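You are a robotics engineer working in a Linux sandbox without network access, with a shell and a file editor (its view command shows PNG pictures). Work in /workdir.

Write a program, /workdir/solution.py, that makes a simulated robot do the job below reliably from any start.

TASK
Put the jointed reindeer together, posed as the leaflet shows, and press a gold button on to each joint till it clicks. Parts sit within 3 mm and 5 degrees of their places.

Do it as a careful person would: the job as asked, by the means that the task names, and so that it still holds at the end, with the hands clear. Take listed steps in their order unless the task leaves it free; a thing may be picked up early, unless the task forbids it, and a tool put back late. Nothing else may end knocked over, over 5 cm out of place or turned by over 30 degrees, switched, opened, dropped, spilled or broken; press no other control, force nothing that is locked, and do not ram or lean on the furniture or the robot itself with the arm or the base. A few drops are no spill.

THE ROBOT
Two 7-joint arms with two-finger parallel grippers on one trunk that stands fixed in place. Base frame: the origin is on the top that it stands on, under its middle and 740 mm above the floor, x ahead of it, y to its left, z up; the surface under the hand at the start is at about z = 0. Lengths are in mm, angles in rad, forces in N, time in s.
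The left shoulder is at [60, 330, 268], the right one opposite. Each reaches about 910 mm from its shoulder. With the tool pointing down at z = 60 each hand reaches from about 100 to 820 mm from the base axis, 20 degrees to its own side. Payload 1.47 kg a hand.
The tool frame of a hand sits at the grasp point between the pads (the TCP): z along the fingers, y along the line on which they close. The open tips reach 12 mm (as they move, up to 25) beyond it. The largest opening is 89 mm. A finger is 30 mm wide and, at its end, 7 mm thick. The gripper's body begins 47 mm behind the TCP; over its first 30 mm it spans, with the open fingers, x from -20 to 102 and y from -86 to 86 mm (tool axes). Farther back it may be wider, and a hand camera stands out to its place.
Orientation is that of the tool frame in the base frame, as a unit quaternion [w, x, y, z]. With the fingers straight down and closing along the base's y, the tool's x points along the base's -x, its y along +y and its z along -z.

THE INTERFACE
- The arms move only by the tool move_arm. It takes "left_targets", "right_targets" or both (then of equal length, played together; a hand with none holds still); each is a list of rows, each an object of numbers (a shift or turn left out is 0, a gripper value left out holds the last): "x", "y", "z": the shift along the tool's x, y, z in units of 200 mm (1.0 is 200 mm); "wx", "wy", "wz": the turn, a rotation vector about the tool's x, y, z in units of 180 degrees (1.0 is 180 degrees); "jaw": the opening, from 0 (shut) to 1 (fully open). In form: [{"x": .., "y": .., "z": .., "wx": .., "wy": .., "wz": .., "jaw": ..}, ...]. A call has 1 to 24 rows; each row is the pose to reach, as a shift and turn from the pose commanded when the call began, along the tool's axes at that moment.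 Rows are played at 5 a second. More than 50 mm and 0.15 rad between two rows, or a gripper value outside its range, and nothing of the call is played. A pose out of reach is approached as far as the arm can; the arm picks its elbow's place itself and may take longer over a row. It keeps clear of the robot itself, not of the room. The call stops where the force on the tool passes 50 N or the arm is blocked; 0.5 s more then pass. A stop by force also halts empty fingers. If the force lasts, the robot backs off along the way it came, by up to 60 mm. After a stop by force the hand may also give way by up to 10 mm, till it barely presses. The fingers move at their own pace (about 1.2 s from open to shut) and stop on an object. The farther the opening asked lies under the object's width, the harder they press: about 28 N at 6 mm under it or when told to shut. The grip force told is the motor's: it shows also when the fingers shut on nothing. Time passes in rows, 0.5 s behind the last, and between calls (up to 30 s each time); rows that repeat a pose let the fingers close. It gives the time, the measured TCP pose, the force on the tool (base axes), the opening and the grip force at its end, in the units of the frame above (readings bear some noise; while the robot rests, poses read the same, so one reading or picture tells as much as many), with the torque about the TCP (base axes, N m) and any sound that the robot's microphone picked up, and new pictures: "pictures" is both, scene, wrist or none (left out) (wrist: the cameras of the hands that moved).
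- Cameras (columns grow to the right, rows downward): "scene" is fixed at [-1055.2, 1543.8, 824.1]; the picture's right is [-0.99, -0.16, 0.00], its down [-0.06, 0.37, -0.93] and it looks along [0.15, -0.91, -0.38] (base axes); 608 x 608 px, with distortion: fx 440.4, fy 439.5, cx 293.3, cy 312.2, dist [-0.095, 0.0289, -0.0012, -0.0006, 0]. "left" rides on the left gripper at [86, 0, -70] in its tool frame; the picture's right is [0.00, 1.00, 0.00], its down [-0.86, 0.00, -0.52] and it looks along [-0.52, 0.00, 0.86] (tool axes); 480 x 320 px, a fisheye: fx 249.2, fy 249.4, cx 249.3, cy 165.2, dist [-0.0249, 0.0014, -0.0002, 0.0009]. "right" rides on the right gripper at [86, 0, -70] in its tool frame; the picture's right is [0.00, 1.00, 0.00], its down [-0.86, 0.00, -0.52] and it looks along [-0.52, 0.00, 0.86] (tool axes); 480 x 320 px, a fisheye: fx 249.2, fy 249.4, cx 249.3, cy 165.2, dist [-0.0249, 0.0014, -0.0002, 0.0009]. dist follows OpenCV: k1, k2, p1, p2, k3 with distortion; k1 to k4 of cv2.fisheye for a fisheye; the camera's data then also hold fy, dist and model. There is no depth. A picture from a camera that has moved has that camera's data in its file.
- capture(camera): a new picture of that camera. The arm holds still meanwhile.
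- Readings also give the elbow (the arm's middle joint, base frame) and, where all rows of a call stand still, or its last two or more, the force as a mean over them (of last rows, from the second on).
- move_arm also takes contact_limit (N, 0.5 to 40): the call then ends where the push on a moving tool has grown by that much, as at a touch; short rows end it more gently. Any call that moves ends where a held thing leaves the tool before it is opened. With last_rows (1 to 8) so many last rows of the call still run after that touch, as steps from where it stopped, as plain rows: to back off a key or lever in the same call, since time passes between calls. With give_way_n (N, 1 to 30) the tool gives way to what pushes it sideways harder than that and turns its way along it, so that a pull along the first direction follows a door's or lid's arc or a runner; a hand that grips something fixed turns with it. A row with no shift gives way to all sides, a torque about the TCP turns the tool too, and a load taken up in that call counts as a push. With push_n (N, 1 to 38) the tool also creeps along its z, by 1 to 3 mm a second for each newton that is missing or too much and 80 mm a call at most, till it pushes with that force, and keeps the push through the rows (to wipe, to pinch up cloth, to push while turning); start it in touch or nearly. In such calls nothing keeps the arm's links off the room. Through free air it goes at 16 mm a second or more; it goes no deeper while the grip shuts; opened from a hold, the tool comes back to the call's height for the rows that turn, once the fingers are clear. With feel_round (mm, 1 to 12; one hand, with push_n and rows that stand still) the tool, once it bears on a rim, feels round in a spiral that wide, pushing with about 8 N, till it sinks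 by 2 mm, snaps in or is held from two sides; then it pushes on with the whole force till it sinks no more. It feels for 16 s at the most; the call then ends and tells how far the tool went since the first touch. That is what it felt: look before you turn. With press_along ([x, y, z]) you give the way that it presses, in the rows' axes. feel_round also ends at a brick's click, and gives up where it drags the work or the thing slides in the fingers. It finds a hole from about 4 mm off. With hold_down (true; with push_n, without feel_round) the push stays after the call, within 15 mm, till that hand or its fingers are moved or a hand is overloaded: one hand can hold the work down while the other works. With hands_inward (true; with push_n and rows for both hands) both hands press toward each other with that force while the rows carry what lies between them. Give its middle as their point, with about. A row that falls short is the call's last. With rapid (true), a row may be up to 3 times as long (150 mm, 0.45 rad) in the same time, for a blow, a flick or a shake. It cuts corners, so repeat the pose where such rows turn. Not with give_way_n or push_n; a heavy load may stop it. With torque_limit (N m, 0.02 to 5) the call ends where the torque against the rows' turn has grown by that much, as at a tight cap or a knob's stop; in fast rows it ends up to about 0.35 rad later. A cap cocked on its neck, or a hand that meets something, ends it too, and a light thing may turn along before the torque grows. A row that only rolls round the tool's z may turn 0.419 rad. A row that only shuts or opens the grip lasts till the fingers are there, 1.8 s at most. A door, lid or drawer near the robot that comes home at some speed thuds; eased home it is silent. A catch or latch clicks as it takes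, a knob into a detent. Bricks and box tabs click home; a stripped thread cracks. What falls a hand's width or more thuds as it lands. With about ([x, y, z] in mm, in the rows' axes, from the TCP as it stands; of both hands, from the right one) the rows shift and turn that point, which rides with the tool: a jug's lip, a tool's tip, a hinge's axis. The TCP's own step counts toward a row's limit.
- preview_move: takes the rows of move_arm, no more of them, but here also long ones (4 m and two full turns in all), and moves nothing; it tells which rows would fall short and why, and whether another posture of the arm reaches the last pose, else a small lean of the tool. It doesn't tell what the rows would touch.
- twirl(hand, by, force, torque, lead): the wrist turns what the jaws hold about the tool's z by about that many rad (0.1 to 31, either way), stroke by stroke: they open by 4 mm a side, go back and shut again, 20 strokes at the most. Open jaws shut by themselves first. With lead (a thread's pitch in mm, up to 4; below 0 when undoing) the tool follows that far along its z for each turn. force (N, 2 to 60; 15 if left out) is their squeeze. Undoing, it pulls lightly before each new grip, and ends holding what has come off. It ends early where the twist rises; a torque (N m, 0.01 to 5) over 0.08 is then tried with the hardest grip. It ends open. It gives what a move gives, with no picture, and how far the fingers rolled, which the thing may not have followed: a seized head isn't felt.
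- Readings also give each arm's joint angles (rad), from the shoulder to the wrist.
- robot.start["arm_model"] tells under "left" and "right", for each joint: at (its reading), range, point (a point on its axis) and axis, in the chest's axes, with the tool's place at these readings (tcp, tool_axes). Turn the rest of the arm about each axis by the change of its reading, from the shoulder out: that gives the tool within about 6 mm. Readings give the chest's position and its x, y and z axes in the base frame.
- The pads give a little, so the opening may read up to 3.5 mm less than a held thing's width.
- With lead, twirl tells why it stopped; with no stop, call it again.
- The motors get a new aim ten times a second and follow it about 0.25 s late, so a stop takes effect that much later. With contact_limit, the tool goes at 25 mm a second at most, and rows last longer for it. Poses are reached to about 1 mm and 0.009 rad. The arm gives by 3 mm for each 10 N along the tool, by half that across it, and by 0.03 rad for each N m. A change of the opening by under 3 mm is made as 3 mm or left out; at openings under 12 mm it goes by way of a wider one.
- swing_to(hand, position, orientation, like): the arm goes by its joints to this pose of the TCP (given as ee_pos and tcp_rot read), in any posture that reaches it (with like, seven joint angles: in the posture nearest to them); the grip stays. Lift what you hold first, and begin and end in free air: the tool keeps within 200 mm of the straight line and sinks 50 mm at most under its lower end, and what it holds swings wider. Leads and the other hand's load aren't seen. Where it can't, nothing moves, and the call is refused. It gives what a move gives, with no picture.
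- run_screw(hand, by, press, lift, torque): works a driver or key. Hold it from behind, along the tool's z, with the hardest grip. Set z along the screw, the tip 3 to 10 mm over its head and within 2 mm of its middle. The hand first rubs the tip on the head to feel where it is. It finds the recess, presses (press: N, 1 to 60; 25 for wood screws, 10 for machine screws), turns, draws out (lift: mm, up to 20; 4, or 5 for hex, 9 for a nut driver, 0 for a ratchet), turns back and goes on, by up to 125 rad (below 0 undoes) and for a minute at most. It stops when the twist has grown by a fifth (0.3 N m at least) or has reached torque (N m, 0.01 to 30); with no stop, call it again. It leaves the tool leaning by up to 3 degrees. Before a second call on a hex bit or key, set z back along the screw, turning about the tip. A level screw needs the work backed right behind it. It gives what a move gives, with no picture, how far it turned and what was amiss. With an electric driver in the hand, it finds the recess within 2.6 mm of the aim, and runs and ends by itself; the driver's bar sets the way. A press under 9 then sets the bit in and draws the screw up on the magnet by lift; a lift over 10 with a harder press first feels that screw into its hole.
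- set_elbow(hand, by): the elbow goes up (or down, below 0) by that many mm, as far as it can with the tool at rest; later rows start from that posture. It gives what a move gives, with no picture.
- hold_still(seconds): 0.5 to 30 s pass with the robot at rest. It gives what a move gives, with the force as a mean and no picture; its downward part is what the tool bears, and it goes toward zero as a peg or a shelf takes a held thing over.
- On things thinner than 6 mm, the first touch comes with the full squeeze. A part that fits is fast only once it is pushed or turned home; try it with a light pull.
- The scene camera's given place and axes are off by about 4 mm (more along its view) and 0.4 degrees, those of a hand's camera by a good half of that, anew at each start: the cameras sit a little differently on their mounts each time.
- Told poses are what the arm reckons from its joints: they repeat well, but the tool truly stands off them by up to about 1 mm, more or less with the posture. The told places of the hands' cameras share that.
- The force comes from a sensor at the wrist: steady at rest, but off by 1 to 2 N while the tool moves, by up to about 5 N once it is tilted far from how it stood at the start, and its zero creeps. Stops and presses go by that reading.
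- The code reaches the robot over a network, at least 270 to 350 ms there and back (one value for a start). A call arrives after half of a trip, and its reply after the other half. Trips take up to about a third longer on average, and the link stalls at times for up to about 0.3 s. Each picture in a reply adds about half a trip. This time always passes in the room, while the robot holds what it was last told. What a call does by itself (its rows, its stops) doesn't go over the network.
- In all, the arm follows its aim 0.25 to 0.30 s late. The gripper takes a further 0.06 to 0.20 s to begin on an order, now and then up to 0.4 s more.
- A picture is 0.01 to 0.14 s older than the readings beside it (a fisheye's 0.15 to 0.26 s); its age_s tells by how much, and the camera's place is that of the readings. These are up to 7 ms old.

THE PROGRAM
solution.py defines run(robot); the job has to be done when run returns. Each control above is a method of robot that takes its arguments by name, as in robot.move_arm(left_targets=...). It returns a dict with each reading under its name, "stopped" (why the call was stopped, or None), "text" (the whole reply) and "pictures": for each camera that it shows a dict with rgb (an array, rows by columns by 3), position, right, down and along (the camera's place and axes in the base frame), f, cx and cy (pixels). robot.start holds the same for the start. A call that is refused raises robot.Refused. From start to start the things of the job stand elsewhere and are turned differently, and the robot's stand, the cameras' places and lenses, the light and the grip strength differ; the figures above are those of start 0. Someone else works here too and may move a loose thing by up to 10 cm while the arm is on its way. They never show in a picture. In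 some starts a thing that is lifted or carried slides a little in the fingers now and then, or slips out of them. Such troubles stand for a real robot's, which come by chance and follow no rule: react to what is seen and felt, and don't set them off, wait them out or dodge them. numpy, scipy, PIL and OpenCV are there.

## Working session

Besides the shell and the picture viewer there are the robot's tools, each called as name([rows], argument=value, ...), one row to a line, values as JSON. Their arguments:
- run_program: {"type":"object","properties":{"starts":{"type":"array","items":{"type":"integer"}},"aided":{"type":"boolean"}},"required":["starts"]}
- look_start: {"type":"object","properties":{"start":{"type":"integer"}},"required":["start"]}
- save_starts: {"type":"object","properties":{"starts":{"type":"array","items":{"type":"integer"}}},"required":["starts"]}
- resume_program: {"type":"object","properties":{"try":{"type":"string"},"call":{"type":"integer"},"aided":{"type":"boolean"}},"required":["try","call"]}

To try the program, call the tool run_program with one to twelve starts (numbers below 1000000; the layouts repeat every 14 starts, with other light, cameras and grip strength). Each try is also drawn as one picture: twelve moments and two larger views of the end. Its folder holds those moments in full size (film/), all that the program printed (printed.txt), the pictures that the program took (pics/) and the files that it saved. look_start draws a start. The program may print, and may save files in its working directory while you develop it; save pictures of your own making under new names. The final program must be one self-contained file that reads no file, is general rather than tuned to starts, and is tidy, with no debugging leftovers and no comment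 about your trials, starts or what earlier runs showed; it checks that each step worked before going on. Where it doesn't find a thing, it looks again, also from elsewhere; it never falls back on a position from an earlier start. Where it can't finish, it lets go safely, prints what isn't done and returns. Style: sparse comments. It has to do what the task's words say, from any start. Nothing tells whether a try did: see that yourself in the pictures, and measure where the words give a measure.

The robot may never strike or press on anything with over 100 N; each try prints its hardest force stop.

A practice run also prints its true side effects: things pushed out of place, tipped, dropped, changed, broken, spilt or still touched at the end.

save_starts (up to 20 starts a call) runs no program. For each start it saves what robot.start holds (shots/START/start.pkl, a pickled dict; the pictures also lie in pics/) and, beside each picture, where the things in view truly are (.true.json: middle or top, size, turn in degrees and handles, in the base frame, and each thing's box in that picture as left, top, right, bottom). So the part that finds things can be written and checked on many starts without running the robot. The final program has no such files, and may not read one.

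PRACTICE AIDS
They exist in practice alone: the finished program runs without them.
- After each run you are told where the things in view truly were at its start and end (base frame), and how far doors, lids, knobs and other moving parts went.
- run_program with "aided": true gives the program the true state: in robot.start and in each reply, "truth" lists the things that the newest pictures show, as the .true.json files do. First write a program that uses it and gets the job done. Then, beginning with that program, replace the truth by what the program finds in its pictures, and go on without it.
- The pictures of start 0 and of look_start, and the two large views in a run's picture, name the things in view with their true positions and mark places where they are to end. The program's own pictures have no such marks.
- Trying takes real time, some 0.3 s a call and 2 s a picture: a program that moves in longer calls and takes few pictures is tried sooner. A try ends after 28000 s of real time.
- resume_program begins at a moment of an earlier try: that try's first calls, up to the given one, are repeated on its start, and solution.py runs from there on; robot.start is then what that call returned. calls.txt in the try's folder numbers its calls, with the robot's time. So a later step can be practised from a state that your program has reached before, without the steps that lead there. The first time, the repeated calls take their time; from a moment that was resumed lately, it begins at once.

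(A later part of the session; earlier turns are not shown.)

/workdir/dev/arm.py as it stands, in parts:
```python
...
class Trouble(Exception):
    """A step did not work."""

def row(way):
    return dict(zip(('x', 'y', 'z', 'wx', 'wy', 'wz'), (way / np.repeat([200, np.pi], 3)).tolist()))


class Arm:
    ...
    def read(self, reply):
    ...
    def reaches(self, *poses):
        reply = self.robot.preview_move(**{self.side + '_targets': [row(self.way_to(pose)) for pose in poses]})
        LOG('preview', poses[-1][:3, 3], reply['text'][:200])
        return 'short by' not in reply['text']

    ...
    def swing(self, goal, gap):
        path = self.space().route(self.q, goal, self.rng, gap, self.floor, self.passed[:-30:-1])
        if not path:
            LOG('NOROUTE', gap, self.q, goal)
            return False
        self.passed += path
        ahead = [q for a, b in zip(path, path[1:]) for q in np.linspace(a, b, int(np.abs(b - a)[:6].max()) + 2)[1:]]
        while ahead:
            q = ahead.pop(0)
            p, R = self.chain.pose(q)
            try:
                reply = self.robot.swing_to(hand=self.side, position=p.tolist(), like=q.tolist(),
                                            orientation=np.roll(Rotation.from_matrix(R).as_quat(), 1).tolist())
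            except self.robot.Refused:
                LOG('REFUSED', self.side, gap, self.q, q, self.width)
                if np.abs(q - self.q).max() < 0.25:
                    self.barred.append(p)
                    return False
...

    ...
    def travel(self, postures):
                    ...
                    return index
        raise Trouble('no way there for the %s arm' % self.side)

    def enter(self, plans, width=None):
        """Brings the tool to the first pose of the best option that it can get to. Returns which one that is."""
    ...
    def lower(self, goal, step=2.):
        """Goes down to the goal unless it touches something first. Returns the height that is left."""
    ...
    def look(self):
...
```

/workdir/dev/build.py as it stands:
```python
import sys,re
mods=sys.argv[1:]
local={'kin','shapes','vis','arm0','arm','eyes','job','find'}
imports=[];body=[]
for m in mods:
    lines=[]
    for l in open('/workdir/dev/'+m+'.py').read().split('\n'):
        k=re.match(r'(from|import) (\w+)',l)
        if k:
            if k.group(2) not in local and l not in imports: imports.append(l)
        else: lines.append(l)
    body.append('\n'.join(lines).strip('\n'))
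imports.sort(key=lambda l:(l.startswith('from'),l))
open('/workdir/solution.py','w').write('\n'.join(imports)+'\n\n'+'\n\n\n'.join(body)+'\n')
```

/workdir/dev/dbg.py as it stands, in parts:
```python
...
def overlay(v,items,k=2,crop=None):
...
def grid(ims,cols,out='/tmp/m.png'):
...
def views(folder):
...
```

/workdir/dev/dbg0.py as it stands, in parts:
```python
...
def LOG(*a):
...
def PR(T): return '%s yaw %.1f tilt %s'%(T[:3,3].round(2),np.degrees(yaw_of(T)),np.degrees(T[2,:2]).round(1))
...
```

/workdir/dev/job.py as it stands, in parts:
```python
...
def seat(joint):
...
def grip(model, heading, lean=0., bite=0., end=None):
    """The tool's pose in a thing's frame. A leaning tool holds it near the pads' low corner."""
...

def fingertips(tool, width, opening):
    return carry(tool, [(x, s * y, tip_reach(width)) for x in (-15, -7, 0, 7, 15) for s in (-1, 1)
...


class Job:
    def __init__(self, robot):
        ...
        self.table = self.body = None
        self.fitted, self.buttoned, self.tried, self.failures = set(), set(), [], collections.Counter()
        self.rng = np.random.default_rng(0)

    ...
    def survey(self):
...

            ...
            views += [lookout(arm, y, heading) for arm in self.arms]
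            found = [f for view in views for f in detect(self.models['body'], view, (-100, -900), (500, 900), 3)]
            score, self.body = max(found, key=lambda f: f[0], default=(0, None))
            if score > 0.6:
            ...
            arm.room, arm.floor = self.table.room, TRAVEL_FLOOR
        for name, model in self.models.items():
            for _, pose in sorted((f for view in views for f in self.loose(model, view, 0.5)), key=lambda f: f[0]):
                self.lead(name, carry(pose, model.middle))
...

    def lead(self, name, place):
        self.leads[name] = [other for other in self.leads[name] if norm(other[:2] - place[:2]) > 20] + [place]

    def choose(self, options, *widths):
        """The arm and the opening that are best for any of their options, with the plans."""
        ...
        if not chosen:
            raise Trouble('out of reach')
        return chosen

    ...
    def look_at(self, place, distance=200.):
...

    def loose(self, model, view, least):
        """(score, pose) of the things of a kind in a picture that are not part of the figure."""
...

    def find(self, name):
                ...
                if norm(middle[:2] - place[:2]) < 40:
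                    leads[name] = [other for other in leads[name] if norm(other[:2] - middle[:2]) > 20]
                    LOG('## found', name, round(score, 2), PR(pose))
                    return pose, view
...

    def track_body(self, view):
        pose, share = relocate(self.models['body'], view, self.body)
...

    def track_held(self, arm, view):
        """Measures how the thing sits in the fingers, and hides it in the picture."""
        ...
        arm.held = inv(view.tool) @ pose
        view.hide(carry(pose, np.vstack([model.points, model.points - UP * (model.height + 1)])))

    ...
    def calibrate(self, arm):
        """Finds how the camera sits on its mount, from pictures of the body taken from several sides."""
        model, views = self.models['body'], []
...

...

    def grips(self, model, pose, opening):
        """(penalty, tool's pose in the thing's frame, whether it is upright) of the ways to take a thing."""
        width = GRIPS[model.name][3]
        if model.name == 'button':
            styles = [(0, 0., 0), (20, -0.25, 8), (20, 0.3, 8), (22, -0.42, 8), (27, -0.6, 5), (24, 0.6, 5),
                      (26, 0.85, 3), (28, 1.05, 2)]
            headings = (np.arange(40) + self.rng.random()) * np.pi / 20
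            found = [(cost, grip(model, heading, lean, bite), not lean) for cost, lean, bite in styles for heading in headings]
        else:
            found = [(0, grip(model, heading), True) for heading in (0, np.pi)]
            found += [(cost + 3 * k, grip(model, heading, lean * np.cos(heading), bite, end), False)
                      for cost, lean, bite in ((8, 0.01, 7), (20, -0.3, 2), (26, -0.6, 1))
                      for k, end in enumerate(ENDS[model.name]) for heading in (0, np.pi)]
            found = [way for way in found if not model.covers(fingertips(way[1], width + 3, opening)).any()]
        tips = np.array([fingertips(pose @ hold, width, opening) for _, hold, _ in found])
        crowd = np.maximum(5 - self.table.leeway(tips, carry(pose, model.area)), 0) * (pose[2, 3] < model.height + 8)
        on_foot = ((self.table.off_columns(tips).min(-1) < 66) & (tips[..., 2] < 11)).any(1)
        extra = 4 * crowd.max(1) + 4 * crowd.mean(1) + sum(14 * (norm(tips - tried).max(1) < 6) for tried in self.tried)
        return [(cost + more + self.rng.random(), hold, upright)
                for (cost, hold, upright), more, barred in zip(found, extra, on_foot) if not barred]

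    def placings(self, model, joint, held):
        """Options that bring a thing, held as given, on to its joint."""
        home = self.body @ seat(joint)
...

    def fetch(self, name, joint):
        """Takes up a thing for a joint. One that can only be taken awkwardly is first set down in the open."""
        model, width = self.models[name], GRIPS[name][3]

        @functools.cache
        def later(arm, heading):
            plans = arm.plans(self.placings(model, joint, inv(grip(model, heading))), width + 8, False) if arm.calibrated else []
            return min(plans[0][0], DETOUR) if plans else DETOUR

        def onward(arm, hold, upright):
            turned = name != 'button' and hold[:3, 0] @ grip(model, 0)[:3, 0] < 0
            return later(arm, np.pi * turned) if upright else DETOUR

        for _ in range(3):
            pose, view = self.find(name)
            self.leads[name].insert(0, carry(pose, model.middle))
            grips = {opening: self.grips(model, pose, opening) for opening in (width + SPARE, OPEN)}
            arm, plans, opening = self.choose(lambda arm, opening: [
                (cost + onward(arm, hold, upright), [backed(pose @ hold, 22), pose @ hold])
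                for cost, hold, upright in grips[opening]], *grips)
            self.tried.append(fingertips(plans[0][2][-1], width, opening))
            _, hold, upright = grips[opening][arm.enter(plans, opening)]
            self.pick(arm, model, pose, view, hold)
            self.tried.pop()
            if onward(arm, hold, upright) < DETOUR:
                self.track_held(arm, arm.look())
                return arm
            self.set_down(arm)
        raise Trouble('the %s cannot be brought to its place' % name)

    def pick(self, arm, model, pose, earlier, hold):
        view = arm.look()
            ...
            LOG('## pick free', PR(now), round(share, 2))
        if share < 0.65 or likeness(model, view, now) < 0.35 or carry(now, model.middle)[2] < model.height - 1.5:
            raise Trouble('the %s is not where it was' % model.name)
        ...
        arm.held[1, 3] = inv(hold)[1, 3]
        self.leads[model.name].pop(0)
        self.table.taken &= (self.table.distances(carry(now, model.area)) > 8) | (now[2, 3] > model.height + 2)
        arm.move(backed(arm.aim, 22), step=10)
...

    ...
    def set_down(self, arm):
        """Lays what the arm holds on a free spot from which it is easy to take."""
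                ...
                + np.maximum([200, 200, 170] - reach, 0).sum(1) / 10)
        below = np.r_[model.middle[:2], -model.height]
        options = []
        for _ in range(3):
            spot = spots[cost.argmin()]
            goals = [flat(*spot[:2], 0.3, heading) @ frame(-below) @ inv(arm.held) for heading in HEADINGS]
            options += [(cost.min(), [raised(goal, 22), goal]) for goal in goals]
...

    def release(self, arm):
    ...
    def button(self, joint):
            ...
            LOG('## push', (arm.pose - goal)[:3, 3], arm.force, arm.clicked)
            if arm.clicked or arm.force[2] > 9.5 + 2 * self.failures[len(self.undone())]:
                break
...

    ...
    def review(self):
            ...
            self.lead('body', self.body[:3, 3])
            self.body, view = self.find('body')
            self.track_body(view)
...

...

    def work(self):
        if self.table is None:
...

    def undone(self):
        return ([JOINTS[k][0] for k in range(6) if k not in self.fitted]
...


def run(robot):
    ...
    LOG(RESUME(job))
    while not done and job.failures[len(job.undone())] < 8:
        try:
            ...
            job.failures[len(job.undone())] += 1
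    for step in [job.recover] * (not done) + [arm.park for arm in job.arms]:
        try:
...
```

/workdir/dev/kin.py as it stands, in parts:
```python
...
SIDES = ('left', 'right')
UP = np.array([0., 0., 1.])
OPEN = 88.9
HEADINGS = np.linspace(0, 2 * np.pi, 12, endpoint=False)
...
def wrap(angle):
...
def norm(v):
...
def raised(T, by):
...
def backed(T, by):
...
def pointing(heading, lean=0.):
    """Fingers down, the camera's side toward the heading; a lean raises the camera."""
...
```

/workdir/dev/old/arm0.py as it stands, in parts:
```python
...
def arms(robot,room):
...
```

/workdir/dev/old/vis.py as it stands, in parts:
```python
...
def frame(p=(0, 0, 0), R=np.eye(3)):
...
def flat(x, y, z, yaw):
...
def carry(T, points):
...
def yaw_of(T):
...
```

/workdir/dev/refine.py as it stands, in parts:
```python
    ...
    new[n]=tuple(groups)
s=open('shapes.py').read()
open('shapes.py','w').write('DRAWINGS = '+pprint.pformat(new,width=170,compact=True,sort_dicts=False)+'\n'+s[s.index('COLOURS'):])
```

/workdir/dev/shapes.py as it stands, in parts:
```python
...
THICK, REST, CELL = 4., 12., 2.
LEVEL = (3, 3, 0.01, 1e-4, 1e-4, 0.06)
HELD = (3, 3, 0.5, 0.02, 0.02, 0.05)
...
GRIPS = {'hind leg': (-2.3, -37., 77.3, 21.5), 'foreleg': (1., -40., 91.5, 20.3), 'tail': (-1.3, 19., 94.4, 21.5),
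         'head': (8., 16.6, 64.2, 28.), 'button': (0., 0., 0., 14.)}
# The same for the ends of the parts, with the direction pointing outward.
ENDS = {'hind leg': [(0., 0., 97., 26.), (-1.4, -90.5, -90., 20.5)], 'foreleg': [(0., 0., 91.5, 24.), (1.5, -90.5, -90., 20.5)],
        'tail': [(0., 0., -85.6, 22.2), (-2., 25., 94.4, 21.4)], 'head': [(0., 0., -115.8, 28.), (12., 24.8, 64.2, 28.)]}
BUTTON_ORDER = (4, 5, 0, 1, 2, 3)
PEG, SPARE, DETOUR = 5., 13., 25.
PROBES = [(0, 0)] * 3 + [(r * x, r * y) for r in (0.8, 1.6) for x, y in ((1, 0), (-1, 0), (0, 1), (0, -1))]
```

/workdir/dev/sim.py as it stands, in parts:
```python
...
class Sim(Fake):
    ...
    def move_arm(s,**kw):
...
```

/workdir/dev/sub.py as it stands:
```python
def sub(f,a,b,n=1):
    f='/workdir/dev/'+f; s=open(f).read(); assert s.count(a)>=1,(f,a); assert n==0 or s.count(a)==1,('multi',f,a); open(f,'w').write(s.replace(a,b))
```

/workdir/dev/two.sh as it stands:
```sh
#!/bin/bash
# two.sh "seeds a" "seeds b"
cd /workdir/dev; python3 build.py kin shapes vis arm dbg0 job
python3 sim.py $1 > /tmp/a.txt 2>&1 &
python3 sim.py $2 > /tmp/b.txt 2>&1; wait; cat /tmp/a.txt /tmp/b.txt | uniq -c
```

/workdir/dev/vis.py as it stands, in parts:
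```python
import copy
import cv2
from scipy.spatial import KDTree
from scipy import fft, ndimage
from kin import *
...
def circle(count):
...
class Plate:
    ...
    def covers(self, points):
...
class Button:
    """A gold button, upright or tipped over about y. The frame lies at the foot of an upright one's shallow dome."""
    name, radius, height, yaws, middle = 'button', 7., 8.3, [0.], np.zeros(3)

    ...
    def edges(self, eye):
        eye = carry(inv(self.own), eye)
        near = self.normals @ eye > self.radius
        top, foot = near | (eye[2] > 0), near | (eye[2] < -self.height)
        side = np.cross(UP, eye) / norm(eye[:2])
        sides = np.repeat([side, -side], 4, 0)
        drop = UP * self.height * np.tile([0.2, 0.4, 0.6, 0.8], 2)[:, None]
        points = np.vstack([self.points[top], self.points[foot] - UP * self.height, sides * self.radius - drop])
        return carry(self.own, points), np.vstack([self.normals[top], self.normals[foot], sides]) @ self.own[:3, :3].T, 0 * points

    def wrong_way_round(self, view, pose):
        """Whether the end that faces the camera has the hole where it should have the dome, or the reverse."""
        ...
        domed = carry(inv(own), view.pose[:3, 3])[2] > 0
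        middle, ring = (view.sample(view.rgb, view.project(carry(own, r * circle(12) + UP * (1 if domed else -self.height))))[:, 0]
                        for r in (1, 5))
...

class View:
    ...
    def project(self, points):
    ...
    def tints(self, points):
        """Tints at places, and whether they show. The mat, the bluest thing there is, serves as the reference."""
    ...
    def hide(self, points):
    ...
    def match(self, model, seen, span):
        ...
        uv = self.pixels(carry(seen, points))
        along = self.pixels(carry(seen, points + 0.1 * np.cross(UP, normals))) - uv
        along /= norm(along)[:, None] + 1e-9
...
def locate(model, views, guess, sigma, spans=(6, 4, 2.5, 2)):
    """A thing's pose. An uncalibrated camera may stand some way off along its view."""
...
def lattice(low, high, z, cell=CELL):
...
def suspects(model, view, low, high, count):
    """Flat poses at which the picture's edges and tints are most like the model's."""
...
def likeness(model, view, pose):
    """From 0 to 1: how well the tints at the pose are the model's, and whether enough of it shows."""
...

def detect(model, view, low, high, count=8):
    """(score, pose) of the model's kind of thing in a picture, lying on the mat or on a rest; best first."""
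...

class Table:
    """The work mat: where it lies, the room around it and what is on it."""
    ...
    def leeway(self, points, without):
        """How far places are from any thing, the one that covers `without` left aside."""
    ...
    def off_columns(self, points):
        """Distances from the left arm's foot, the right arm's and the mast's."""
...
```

View /tmp/m.png

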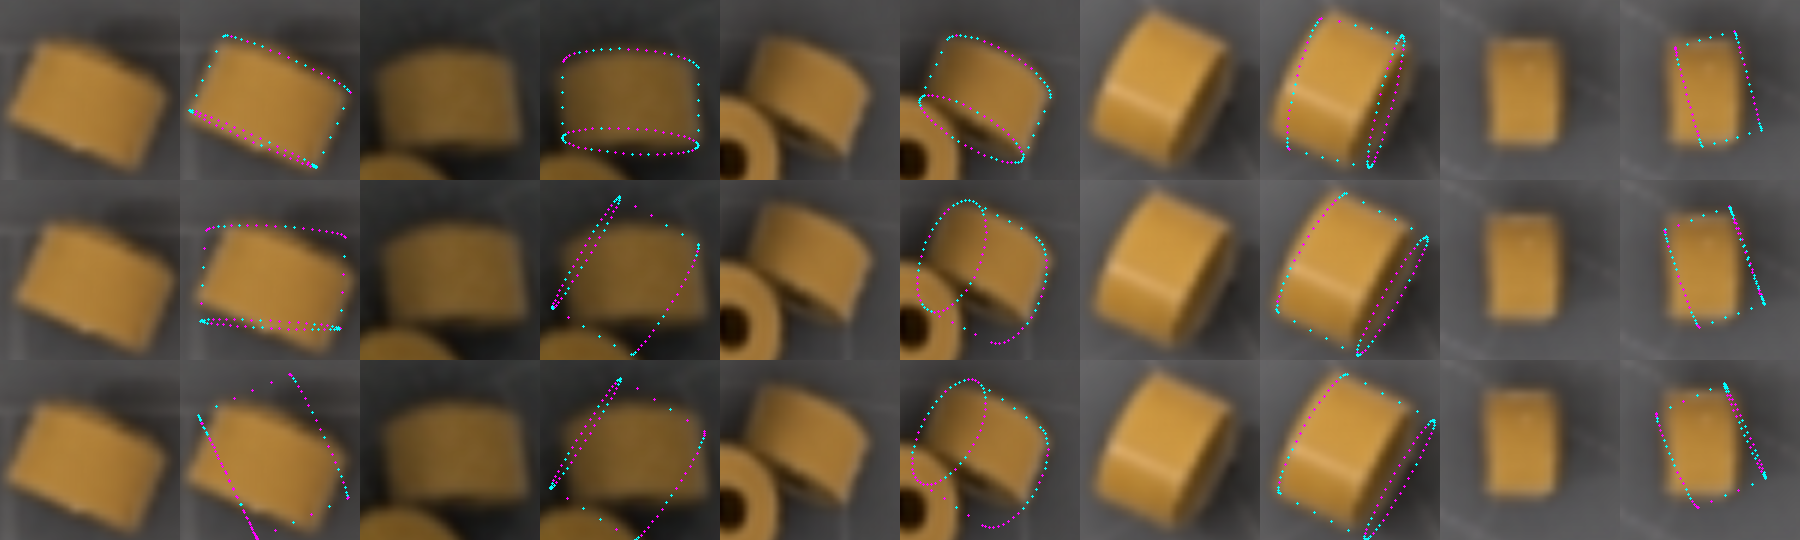

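```bash
cd /workdir/dev; cat > /tmp/ed.py <<'E'
import sys; sys.path.insert(0,'/workdir/dev')
from sub import sub
sub('vis.py',"name, radius, height, yaws, middle = 'button', 7., 8.3, [0.], np.zeros(3)","name, radius, length, height, yaws, middle = 'button', 7., 6.8, 8.3, [0.], np.zeros(3)")
sub('vis.py',"near | (eye[2] < -self.height)","near | (eye[2] < -self.length)")
sub('vis.py',"drop = UP * self.height *","drop = UP * self.length *")
sub('vis.py',"self.points[foot] - UP * self.height,","self.points[foot] - UP * self.length,")
sub('vis.py',"UP * (1 if domed else -self.height)","UP * (0 if domed else -self.length)")
E
python3 /tmp/ed.py; cat > /tmp/tb2.py <<'E'
import sys,time; sys.path.insert(0,'/workdir/dev')
from dbg import *
V=views('/workdir/runs/030_start10'); ims=[]
for H in (6,6.5,7,7.5,8.3):
  Button.length=H; m=Button(1); out=[]
  for n,c in ((135,(356,-59)),(165,(356,-59)),(208,(356,-59)),(249,(339,112)),(252,(339,112))):
    v=V[n]; F=[locate(m,[v],flat(*c,8.3,a),(3,3,.01,1e-4,1e-4,.3),(6,4,3,2)) for a in HEADINGS]; p,s,_=max(F,key=lambda f:f[1])
    out.append('%.2f/%d'%(s,np.degrees(yaw_of(p))))
    if H in (6.5,7):
        im=overlay(v,[(m,p)],6); u=(v.project(p[:3,3])*6).astype(int); ims.append(np.pad(im,((90,90),(90,90),(0,0)))[u[1]:u[1]+180,u[0]:u[0]+180].copy())
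  m=Button(0)
  for n,c in ((135,(345,-105)),(165,(345,-105)),(208,(345,-105)),(211,(163,278)),(138,(27,210)),(71,(47,-176)),(71,(75,-222)),(71,(32,-131))):
    out.append('%.2f'%locate(m,[V[n]],flat(*c,8.3),LEVEL,(6,4,3,2))[1])
  print(H,out)
grid(ims,10)
E
python3 /tmp/tb2.py
```

```text
6 ['0.46/-24', '0.46/-179', '0.51/156', '0.51/-45', '0.45/119', '0.81', '0.77', '0.81', '0.81', '0.82', '1.00', '0.80', '0.83']
6.5 ['0.51/-23', '0.46/171', '0.47/-78', '0.53/-46', '0.46/-60', '0.79', '0.86', '0.84', '0.79', '0.81', '1.00', '0.80', '0.81']
7 ['0.44/-23', '0.46/172', '0.52/157', '0.54/131', '0.47/119', '0.78', '0.91', '0.99', '0.78', '0.82', '1.00', '0.77', '0.79']
7.5 ['0.51/-23', '0.47/169', '0.57/-27', '0.59/-49', '0.62/141', '0.78', '0.92', '0.97', '0.78', '0.82', '1.00', '0.77', '0.79']
8.3 ['0.52/-24', '0.43/-31', '0.52/-28', '0.53/-44', '0.61/135', '0.78', '0.92', '0.99', '0.81', '0.81', '1.00', '0.77', '0.77']
```

View /tmp/m.png

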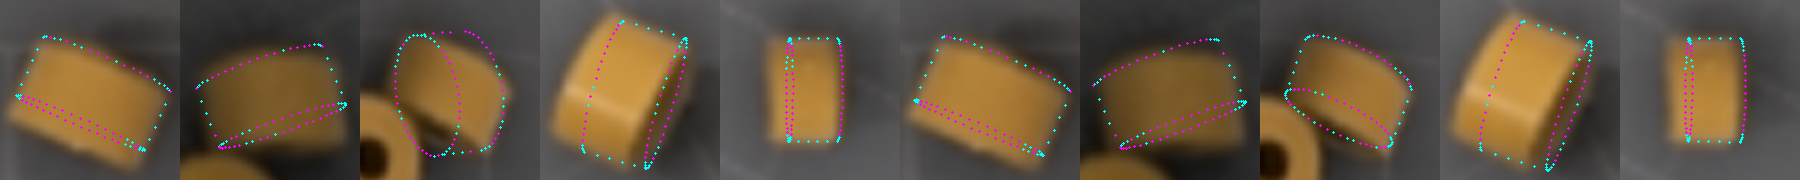

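```bash
cd /workdir/dev; cat > /tmp/ed.py <<'E'
import sys; sys.path.insert(0,'/workdir/dev')
from sub import sub
sub('vis.py',"name, radius, length, height, yaws, middle = 'button', 7., 6.8, 8.3,","name, radius, height, yaws, middle = 'button', 7., 8.3,")
s=open('vis.py').read().replace('self.length','self.height'); open('vis.py','w').write(s)
sub('vis.py',"points + 0.1 * np.cross(UP, normals)","points + 0.1 * np.cross(model.up, normals)")
sub('shapes.py',"LEVEL = (3, 3, 0.01, 1e-4, 1e-4, 0.06)","LEVEL = (3, 3, 0.01, 1e-4, 1e-4, 0.08)")
E
python3 /tmp/ed.py; python3 /tmp/tb.py 030_start10 101,135,165,208,249,252,211
```

```text
101 3.9; 135 2.3; 165 3.1; 208 3.2; 249 2.8; 252 2.6; 211 2.1; 
```

View /tmp/m.png

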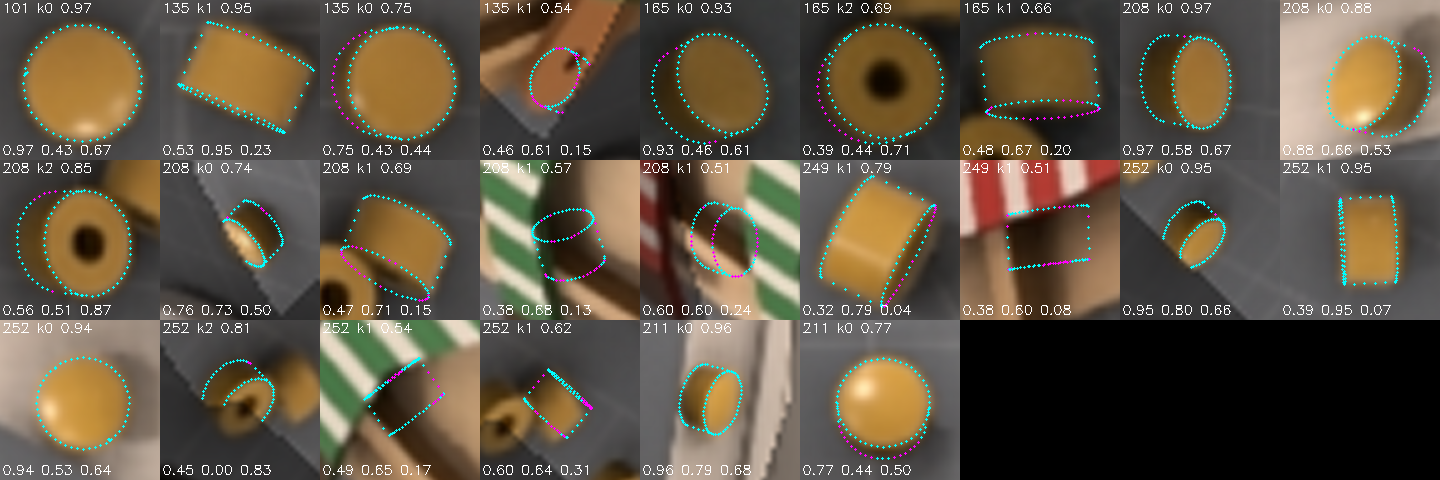

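```bash
cd /workdir/dev; cat > /tmp/ed.py <<'E'
import sys; sys.path.insert(0,'/workdir/dev')
from sub import sub
sub('vis.py',"""        near = self.normals @ eye > self.radius
        top, foot = near | (eye[2] > 0), near | (eye[2] < -self.height)
""","""        near, rise = self.normals @ eye > self.radius, eye[2] / norm(eye)
        top, foot = near & (rise > -0.93) | (rise > 0.25), near & (rise < 0.93) | (rise < -0.25)
""")
s=open('vis.py').read()
a=s.index('def detect('); b=s.index('class Table:')
s=s[:a]+'''def detect(models, view, low, high, count=8):
    """(score, pose, model) of one kind of thing in a picture, in any of the ways in which it may lie; best first."""
    eye, kind, found = view.pose[:3, 3], models[0], []
    for guess, model in itertools.product(suspects(kind, view, low, high, count), models):
        ray = carry(guess, kind.middle) - eye
        for z, yaw in model.rests:
            pose, share, _ = locate(model, [view], frame(ray * (z - guess[2, 3]) / ray[2]) @ guess @ flat(0, 0, 0, yaw), LEVEL,
                                    np.geomspace(max(1100 / norm(ray), 3), 2, 4))
            doubt = 0.3 * (kind.name == 'button' and model.wrong_way_round(view, pose)) + 0.08 * model.up[0]
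            found.append((share * likeness(model, view, pose) - doubt, pose, model))
    out = []
    for one in sorted(found, key=lambda one: -one[0]):
        if all(norm(carry(one[1] - other[1], kind.middle)) > (10 if kind.name == 'button' else 30) for other in out):
            out.append(one)
    return out


'''+s[b:]
s=s.replace('import cv2\n','import cv2\nimport itertools\n')
open('vis.py','w').write(s)

s=open('job.py').read()
a=s.index('    def loose('); b=s.index('    def track_body(')
s=s[:a]+'''    def loose(self, name, view, least):
        """(score, pose, model) of the things of a kind in a picture that are not part of the figure."""
        models = [self.models[name]] + self.tumbled * (name == 'button')
        taken = [carry(self.body @ seat(k), models[0].middle) for k in (self.buttoned if name == 'button' else self.fitted)]
        out = []
        for score, pose, model in detect(models, view, self.table.low - 60, self.table.high + 60, 14 if name == 'button' else 8):
            place = carry(pose, model.middle)
            if name in ('button', 'tail'):  # plain shapes, which the edges of a rest can mimic
                score -= 0.15 * (norm(view.tints(place + 19 * circle(16))[0]) > 0.3).mean()
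            if score > least and all(norm(place[:2] - other[:2]) > 10 for other in taken):
                out.append((score, pose, model))
            LOG('   seen', model.name, round(score, 2), PR(pose), model.up)
        return sorted(out, key=lambda one: -one[0])

    def find(self, name):
        """A loose thing's pose and model, and a close picture of it. Where the leads give out, the whole mat is searched."""
        leads, visited = self.leads, []
        spots = lattice(self.table.low + 50, self.table.high, 0., 152.).reshape(-1, 3)
        spots = sorted(spots, key=lambda spot: -norm(spot - (leads[name] or [self.body[:3, 3]])[-1]))
        while leads[name] or spots:
            place = (leads[name] or spots).pop()
            visited.append(place[:2])
            try:
                view = self.look_at(place, 280. if name == 'body' else 190.)
            except OutOfReach:
                continue
            for score, pose, model in self.loose(name, view, max(0.63 - 0.04 * self.setbacks(), 0.45)):
                middle = carry(pose, model.middle)
                if norm(middle[:2] - place[:2]) < 40:
                    leads[name] = [other for other in leads[name] if norm(other[:2] - middle[:2]) > 20]
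                    LOG('## found', name, round(score, 2), PR(pose), model.up)
                    return pose, model, view
                if norm(middle[:2] - visited).min() > 30:
                    self.lead(name, middle)
        raise Trouble('no loose %s is to be seen' % name)

'''+s[b:]
a=s.index('    def grips('); b=s.index('    def placings(')
s=s[:a]+'''    def grips(self, model, pose, opening):
        """(penalty, tool's pose in the thing's frame, whether it can be fitted so) of the ways to take a thing."""
        width = GRIPS[model.name][3]
        if model.name == 'button':
            headings = (0, np.pi) if model.up[0] else (np.arange(40) + self.rng.random()) * np.pi / 20
            found = [(cost, grip(model, heading, lean, bite), not lean) for cost, lean, bite in BUTTON_GRIPS for heading in headings]
            if model.up[2] < 1:
                found = [(cost / 2 + 30 * laying(inv(hold), model)[1], hold, False) for cost, hold, direct in found if not direct]
        else:
            found = [(0, grip(model, heading), True) for heading in (0, np.pi)]
            found += [(cost + 2 * k, grip(model, heading, lean * np.cos(heading), bite, end), False)
                      for cost, lean, bite in END_GRIPS for k, end in enumerate(ENDS[model.name]) for heading in (0, np.pi)]
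            found = [way for way in found if not model.covers(fingertips(way[1], width + 3, opening)).any()]
        tips = np.array([fingertips(pose @ hold, width, opening) for _, hold, _ in found])
        crowd = np.maximum(5 - self.table.leeway(tips, carry(pose, model.area)), 0) * (pose[2, 3] < model.height + 8)
        on_peg = np.any([norm(tips[..., :2] - (self.body @ seat(k))[:2, 3]) < 6 + 4 * (k in self.buttoned) for k in range(6)], (0, 2))
        on_foot = ((self.table.off_columns(tips).min(-1) < 66) & (tips[..., 2] < 11)).any(1)
        extra = (4 * crowd.max(1) + (4 if model.name == 'button' else 14) * crowd.mean(1) + 50 * on_peg
                 + sum(16 * (norm(tips[:, ::4] - tried[::4]).max(1) < 8) for tried in self.tried))
        return [(cost + more + self.rng.random(), hold, direct)
                for (cost, hold, direct), more, barred in zip(found, extra, on_foot) if not barred]

'''+s[b:]
a=s.index('    def fetch('); b=s.index('    def pick(')
s=s[:a]+'''    def fetch(self, name, joint):
        """Takes up a thing for a joint. One that has tumbled or can only be taken awkwardly is first set down in the open."""
        width = GRIPS[name][3]

        @functools.cache
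        def later(arm, heading):
            plans = arm.plans(self.placings(model, joint, inv(grip(model, heading))), width + 8, False) if arm.calibrated else []
            return min(plans[0][0], DETOUR) if plans else DETOUR

        def onward(arm, hold, direct):
            turned = name != 'button' and hold[:3, 0] @ grip(model, 0)[:3, 0] < 0
            return later(arm, np.pi * turned) if direct else DETOUR

        for _ in range(6):
            pose, model, view = self.find(name)
            self.leads[name].insert(0 if self.setbacks() % 3 == 2 else len(self.leads[name]), carry(pose, model.middle))
            grips = {opening: self.grips(model, pose, opening) for opening in (width + SPARE, OPEN)}
            arm, plans, opening = self.choose(lambda arm, opening: [
                (cost + onward(arm, hold, direct), [backed(pose @ hold, 22), pose @ hold])
                for cost, hold, direct in grips[opening]], *grips)
            self.tried.append(fingertips(plans[0][2][-1], width, opening))
            _, hold, direct = grips[opening][arm.enter(plans, opening)]
            self.pick(arm, model, pose, view, hold)
            self.tried.pop()
            if onward(arm, hold, direct) < DETOUR:
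                self.track_held(arm, arm.look())
                return arm
            self.set_down(arm)
        raise Trouble('the %s cannot be brought to its place' % name)

'''+s[b:]
open('job.py','w').write(s)
sub('job.py',"""def fingertips(""",'''def laying(held, model):
    """The lean at which a held thing is as near to upright as the hand can bring it, and the tilt that is left."""
    up = held[:3, :3] @ model.up
    lean = wrap(np.arctan2(up[0], -up[2]) - 1) + 1
    return np.clip(lean, *LEANS), abs(lean - np.clip(lean, *LEANS))


def fingertips(''')
sub('job.py',"""        self.leads[model.name].pop(0)
""","""        self.lead(model.name, carry(pose, model.middle), False)
        if model.name == 'button':
            self.tumbled = [Button(1), Button(2)]
""")
sub('job.py',"""    def lead(self, name, place):
        self.leads[name] = [other for other in self.leads[name] if norm(other[:2] - place[:2]) > 20] + [place]""",
"""    def lead(self, name, place, open_=True):
        self.leads[name] = [other for other in self.leads[name] if norm(other[:2] - place[:2]) > 20] + [place] * open_""".replace('open_','there'))
sub('job.py',"                    leads[name] = [other for other in leads[name] if norm(other[:2] - middle[:2]) > 20]\n","                    self.lead(name, middle, False)\n")
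sub('job.py',"carry(now, model.middle)[2] < model.height - 1.5","carry(now, model.middle)[2] < model.height - 3.5")
sub('job.py',"""        below = np.r_[model.middle[:2], -model.height]
        options = []
""","""        tool = frame(R=pointing(0, laying(arm.held, model)[0]))
        lowest = np.vstack([carry(tool @ arm.held, model.corners), fingertips(tool, arm.width, arm.width)])[:, 2].min()
        tool = flat(*-carry(tool @ arm.held, model.middle)[:2], 0.3 - lowest) @ tool
        options = []
""")
sub('job.py',"goals = [flat(*spot[:2], 0.3, heading) @ frame(-below) @ inv(arm.held) for heading in HEADINGS]","goals = [flat(*spot[:2], 0, heading) @ tool for heading in HEADINGS]")
sub('job.py',"view.hide(carry(pose, np.vstack([model.points, model.points - UP * (model.height + 1)])))","view.hide(carry(pose, model.corners * [1, 1, 1.2]))")
sub('job.py',"""            found = [f for view in views for f in detect(self.models['body'], view, (-100, -900), (500, 900), 3)]
            score, self.body = max(found, key=lambda f: f[0], default=(0, None))""","""            found = [one for view in views for one in detect([self.trunk], view, (-100, -900), (500, 900), 3)]
            score, self.body, _ = max(found, key=lambda one: one[0], default=(0, None, None))""")
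sub('job.py',"""        for name, model in self.models.items():
            for _, pose in sorted((f for view in views for f in self.loose(model, view, 0.5)), key=lambda f: f[0]):""","""        for name in self.models:
            for _, pose, model in sorted((one for view in views for one in self.loose(name, view, 0.5)), key=lambda one: one[0]):""")
sub('job.py',"self.body, view = self.find('body')","self.body, _, view = self.find('body')")
sub('job.py',"9.5 + 2 * self.failures[len(self.undone())]","9.5 + 2 * self.setbacks()")
sub('job.py',"""    def undone(self):""","""    def setbacks(self):
        return self.failures[len(self.undone())]

    def undone(self):""")
sub('job.py',"job.failures[len(job.undone())] < 8","job.setbacks() < 10")
sub('job.py',"""        self.fitted, self.buttoned, self.tried, self.failures = set(), set(), [], collections.Counter()
""","""        self.fitted, self.buttoned, self.failures = set(), set(), collections.Counter()
        self.tried, self.tumbled = [], []
""")
sub('job.py',"raise Trouble('out of reach')","raise OutOfReach('out of reach')")
sub('arm.py',"raise Trouble('no way there","raise OutOfReach('no way there")
sub('arm.py','''def row(way):''','''class OutOfReach(Trouble):
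    """There is no way to a place."""


def row(way):''')
sub('shapes.py',"BUTTON_ORDER =","""# Penalty, lean, and how far the pads' low corner reaches past the point that is held.
END_GRIPS = [(8, 0.01, 7), (20, -0.3, 2), (26, -0.6, 1)]
BUTTON_GRIPS = [(0, 0., 0), (20, 0.01, 7), (20, -0.25, 8), (20, 0.3, 8), (22, -0.42, 8), (27, -0.6, 5), (24, 0.6, 5),
                (26, 0.85, 3), (28, 1.05, 2)]
LEANS = (-0.6, 1.1)
BUTTON_ORDER =""")
sub('shapes.py',"""ENDS = {'hind leg': [(0., 0., 97., 26.), (-1.4, -90.5, -90., 20.5)], 'foreleg': [(0., 0., 91.5, 24.), (1.5, -90.5, -90., 20.5)],
        'tail': [(0., 0., -85.6, 22.2), (-2., 25., 94.4, 21.4)], 'head':""","""ENDS = {'hind leg': [(0., 0., 97., 26.), (-1.4, -90.5, -90., 20.5)],
        'foreleg': [(0., 0., 91.5, 24.), (1.5, -90.5, -90., 20.5)],
        'tail': [(0., 0., -85.6, 22.2), (-2., 25., 94.4, 21.4)],
        'head':""")
E
python3 /tmp/ed.py; python3 - <<'E'
import builtins; builtins.LOG=print
from job import *
for k in (1,2):
    m=Button(k)
    for c,l,b in BUTTON_GRIPS[1:]:
        for h in ((0,np.pi) if k==1 else (0,)):
            g=grip(m,h,l,b); a,left=laying(inv(g),m); tool=frame(R=pointing(0,a)); low=carry(tool@inv(g),m.corners)[:,2].min()-fingertips(tool,14,14)[:,2].min()
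            print(k,l,round(h),'lean %.2f left %d cost %.0f drop %.1f'%(a,np.degrees(left),c/2+30*left,low), carry(inv(g)@m.own,(0,0,-4)).round(1))
E
```

```text
1 0.01 0 lean 1.10 left 27 cost 24 drop 1.4 [-8.6  0.  18.8]
1 0.01 3 lean -0.60 left 55 cost 39 drop 9.4 [-7.2 -0.  18.8]
1 -0.25 0 lean 1.10 left 12 cost 17 drop 13.9 [ 5.   0.  21.1]
1 -0.25 3 lean -0.60 left 69 cost 47 drop 0.3 [ 6.4 -0.  20.8]
1 0.3 0 lean 1.10 left 44 cost 33 drop 1.6 [-6.2  0.  21.2]
1 0.3 3 lean -0.60 left 38 cost 30 drop 6.3 [-4.9 -0.  21.6]
1 -0.42 0 lean 1.10 left 2 cost 13 drop 13.7 [ 4.5  0.  22.8]
1 -0.42 3 lean -0.60 left 79 cost 53 drop -0.2 [ 5.8 -0.  22.3]
1 -0.6 0 lean 0.97 left 0 cost 14 drop 14.8 [ 6.8  0.  23.1]
1 -0.6 3 lean 1.10 left 172 cost 104 drop 16.8 [ 8.  -0.  22.3]
1 0.6 0 lean 1.10 left 61 cost 44 drop -0.7 [-8.   0.  22.3]
1 0.6 3 lean -0.60 left 21 cost 23 drop 7.3 [-6.8 -0.  23.1]
1 0.85 0 lean 1.10 left 75 cost 53 drop -1.3 [-8.8  0.  22.6]
1 0.85 3 lean -0.60 left 6 cost 17 drop 8.9 [-7.9 -0.  23.7]
1 1.05 0 lean 1.10 left 87 cost 60 drop -0.9 [-9.  0. 23.]
1 1.05 3 lean -0.52 left 0 cost 14 drop 7.9 [-8.3 -0.  24.2]
2 0.01 0 lean 1.10 left 117 cost 72 drop 0.4 [-8.   0.  20.1]
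2 -0.25 0 lean 1.10 left 102 cost 64 drop 12.3 [ 6.   0.  22.2]
2 0.3 0 lean 1.10 left 134 cost 80 drop 1.3 [-5.9  0.  22.6]
2 -0.42 0 lean 1.10 left 92 cost 60 drop 11.8 [ 5.7  0.  23.8]
2 -0.6 0 lean 1.10 left 82 cost 57 drop 13.7 [ 8.1  0.  23.7]
2 0.6 0 lean 1.10 left 151 cost 91 drop -0.2 [-8.1  0.  23.7]
2 0.85 0 lean 1.10 left 165 cost 100 drop -0.1 [-9.3  0.  24. ]
2 1.05 0 lean -0.60 left 85 cost 59 drop 7.2 [-9.8  0.  24.3]
```

```bash
cd /workdir/dev; cat > /tmp/ed.py <<'E'
import sys; sys.path.insert(0,'/workdir/dev')
from sub import sub
sub('job.py',"cost / 2 + 30 * laying(inv(hold), model)[1]","cost / 2 + 30 * max(laying(inv(hold), model)[1] - 0.5, 0)")
sub('shapes.py',"(20, 0.01, 7), (20, -0.25, 8)","(16, 0.01, 7), (20, -0.25, 8)")
sub('job.py',"""        if model.name == 'button':
            self.tumbled = [Button(1), Button(2)]
""","")
sub('job.py',"""        self.fitted, self.buttoned, self.failures = set(), set(), collections.Counter()
        self.tried, self.tumbled = [], []
""","""        self.fitted, self.buttoned, self.tried, self.failures = set(), set(), [], collections.Counter()
""")
sub('job.py',"models = [self.models[name]] + self.tumbled * (name == 'button')","models = [self.models[name]] + [Button(1), Button(2)] * (name == 'button' and close)")
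sub('job.py',"def loose(self, name, view, least):","def loose(self, name, view, least, close=True):")
sub('job.py',"self.loose(name, view, 0.5)","self.loose(name, view, 0.5, False)")
sub('job.py',"""    def work(self):""",'''    def let_go(self):
        """Lays down on the spot whatever is still held."""
        for arm in self.arms:
            if arm.thing:
                arm.lower(raised(arm.aim, -carry(arm.aim @ arm.held, arm.thing.corners)[:, 2].min()), 4.)
                self.release(arm)

    def work(self):''')
sub('job.py',"[job.recover] * (not done)","[job.recover, job.let_go] * (not done)")
E
python3 /tmp/ed.py; cat > e14.py <<'E'
from job import *
CHANCE = 0.5
def RESUME(job):
    robot = job.arms[0].robot
    rng, f, seen = np.random.default_rng(int(abs(robot.start['pictures']['left']['f']) * 1000)), robot.swing_to, {}
    pick = job.pick
    def picked(arm, model, *a):
        pick(arm, model, *a)
        key = len(job.undone())
        seen['arm'] = key not in seen and rng.random() < CHANCE
        seen[key] = 1
    job.pick = picked
    def g(hand, **k):
        arm = job.arms[SIDES.index(hand)]
        if not arm.thing or not seen.get('arm') or (k['position'][2] > 70 and rng.random() < 0.6):
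            return f(hand=hand, **k)
        q = arm.q + (np.array(k['like']) - arm.q) * rng.random()
        p, R = arm.chain.pose(q)
        f(hand=hand, position=p.tolist(), like=q.tolist(), orientation=np.roll(Rotation.from_matrix(R).as_quat(), 1).tolist())
        seen['arm'] = False
        robot.move_arm(**{hand + '_targets': [{'jaw': (arm.width + 4) / OPEN}] * 3})
        d = robot.move_arm(**{hand + '_targets': [{'jaw': 0}] * 2})
        LOG('## INJECT', arm.thing.name, p, R[2, 2])
        return dict(d, stopped='injected drop of the ' + arm.thing.name)
    robot.swing_to = g
E
bash two.sh 1 6 && python3 build.py kin shapes vis arm dbg0 job e14
```

```text
      1 --- seed 1
      1 The reindeer is finished.
      1     calls 433 snaps 12 cpu 73
      1 --- seed 6
      1 The reindeer is finished.
      1     calls 523 snaps 12 cpu 134
```

run_program(starts=[99,104], aided=true)

```text
start 99: the program ran to its end; ended at 1452 s after 889 calls; force stops 0; side effects: none; picture: runs/031_start99/film.png
truly, at the start (base frame, mm): reindeer body middle [144.0, -75.0, 7.0], turned 93.0 degrees; reindeer hind leg middle [215.0, -455.0, 14.0], turned 91.0 degrees; reindeer hind leg middle [213.0, -341.0, 14.0], turned 91.0 degrees; reindeer foreleg middle [214.0, -397.0, 14.0], turned 91.0 degrees; reindeer foreleg middle [212.0, -283.0, 14.0], turned 91.0 degrees; reindeer tail middle [231.0, 81.0, 14.0], turned 91.0 degrees; reindeer head middle [214.0, 177.0, 14.0], turned 91.0 degrees; snap button middle [288.0, 18.0, 5.0], turned 99.0 degrees; snap button middle [288.0, -201.0, 5.0], turned 69.0 degrees; snap button middle [312.0, 105.0, 5.0], turned 107.0 degrees; snap button middle [331.0, -169.0, 5.0], turned 91.0 degrees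; snap button middle [368.0, 130.0, 5.0], turned 87.0 degrees; snap button middle [372.0, -349.0, 5.0], turned 56.0 degrees; ribbed rest middle [214.0, -369.0, 6.0], turned -179.0 degrees; ribbed rest middle [218.0, 137.0, 6.0], turned -179.0 degrees
truly, at the end (base frame, mm): reindeer body middle [204.0, -82.0, 7.0], turned 94.0 degrees; reindeer hind leg middle [265.0, -101.0, 6.0], turned 93.0 degrees; reindeer hind leg middle [261.0, -151.0, 6.0], turned 70.0 degrees; reindeer foreleg middle [254.0, -3.0, 5.0], turned 117.0 degrees; reindeer foreleg middle [262.0, -53.0, 6.0], turned 94.0 degrees; reindeer tail middle [180.0, -163.0, 6.0], turned 143.0 degrees; reindeer head middle [144.0, 7.0, 6.0], turned 85.0 degrees; snap button middle [276.0, 30.0, 7.0], turned 42.0 degrees; snap button middle [190.0, -147.0, 13.0], turned 99.0 degrees; snap button middle [224.0, -137.0, 13.0], turned 106.0 degrees; snap button middle [182.0, -22.0, 13.0], turned -57.0 degrees; snap button middle [225.0, -102.0, 13.0], turned 117.0 degrees; snap button middle [222.0, -56.0, 13.0], turned 176.0 degrees; ribbed rest middle [214.0, -369.0, 6.0], turned -179.0 degrees; ribbed rest middle [218.0, 137.0, 6.0], turned -179.0 degrees
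truly, parts that move: red mailer right inner wall turns from 90 (shut) to 0 (open) degrees: 0 at the start, 0 to 0 on the way, 0 at the end; red mailer right wall top turns from 90 (shut) to 0 (open) degrees: 0 at the start, 0 to 0 on the way, 0 at the end
Trying again: injected drop of the tail
Trying again: the fingers met something
Trying again: the fingers met something
Trying again: the fingers missed
Trying again: the fingers met something
Trying again: injected drop of the button
Trying again: the fingers met something
Trying again: the fingers met something
Trying again: the fingers met something
Trying again: the fingers met something
Trying again: the fingers met something
Trying again: the fingers met something
Trying again: the fingers met something
Trying again: the fingers met something
Trying again: the fingers met something
Trying again: the fingers met something
Trying again: the fingers met something
Trying again: injected drop of the button
Trying again: the fingers met something
Trying again: the button is not where it was
Trying again: the button is not where it was
Trying again: the fingers met something
Not done: button on the foreleg

start 104: the program ran to its end; ended at 3643 s after 1477 calls; force stops 0; side effects: rd button3 on the floor; picture: runs/031_start104/film.png
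truly, at the start (base frame, mm): reindeer body middle [208.0, 11.0, 7.0], turned -98.0 degrees; reindeer hind leg middle [191.0, 385.0, 14.0], turned -85.0 degrees; reindeer hind leg middle [201.0, 272.0, 14.0], turned -85.0 degrees; reindeer foreleg middle [196.0, 328.0, 14.0], turned -85.0 degrees; reindeer foreleg middle [205.0, 214.0, 14.0], turned -85.0 degrees; reindeer tail middle [253.0, -197.0, 14.0], turned -115.0 degrees; reindeer head middle [227.0, -290.0, 14.0], turned -115.0 degrees; leaflet middle [511.0, -23.0, 131.0], turned -94.0 degrees; ribbed rest middle [241.0, -253.0, 6.0], turned -25.0 degrees; ribbed rest middle [198.0, 300.0, 6.0], turned 5.0 degrees
truly, at the end (base frame, mm): reindeer body middle [209.0, 9.0, 7.0], turned -98.0 degrees; reindeer hind leg middle [153.0, 41.0, 6.0], turned -100.0 degrees; reindeer hind leg middle [167.0, 88.0, 6.0], turned -120.0 degrees; reindeer foreleg middle [143.0, -57.0, 5.0], turned -75.0 degrees; reindeer foreleg middle [146.0, -7.0, 6.0], turned -98.0 degrees; reindeer tail middle [250.0, 83.0, 6.0], turned -50.0 degrees; reindeer head middle [248.0, -91.0, 6.0], turned -109.0 degrees; snap button middle [201.0, 68.0, 13.0], turned -2.0 degrees; snap button middle [186.0, -12.0, 13.0], turned 6.0 degrees; snap button middle [236.0, 71.0, 13.0], turned 36.0 degrees; snap button middle [218.0, -54.0, 13.0], turned -8.0 degrees; snap button middle [192.0, 34.0, 13.0], turned -110.0 degrees; ribbed rest middle [241.0, -253.0, 6.0], turned -25.0 degrees; ribbed rest middle [198.0, 300.0, 6.0], turned 5.0 degrees; leaflet middle [511.0, -23.0, 131.0], turned -94.0 degrees
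truly, parts that move: red mailer right inner wall turns from 90 (shut) to 0 (open) degrees: 0 at the start, 0 to 0 on the way, 0 at the end; red mailer right front ear turns from 90 (shut) to 0 (open) degrees: -0 at the start, -0 to -0 on the way, -0 at the end; red mailer right outer wall turns from 90 (shut) to 0 (open) degrees: -0 at the start, -0 to -0 on the way, -0 at the end
Trying again: injected drop of the tail
Trying again: injected drop of the head
Trying again: injected drop of the button
Trying again: injected drop of the button
Trying again: no loose button is to be seen
Trying again: no loose button is to be seen
Trying again: no loose button is to be seen
Trying again: no loose button is to be seen
Trying again: no loose button is to be seen
Trying again: no loose body is to be seen
Trying again: no loose button is to be seen
Trying again: no loose button is to be seen
Trying again: no loose body is to be seen
Not done: button on the foreleg
```

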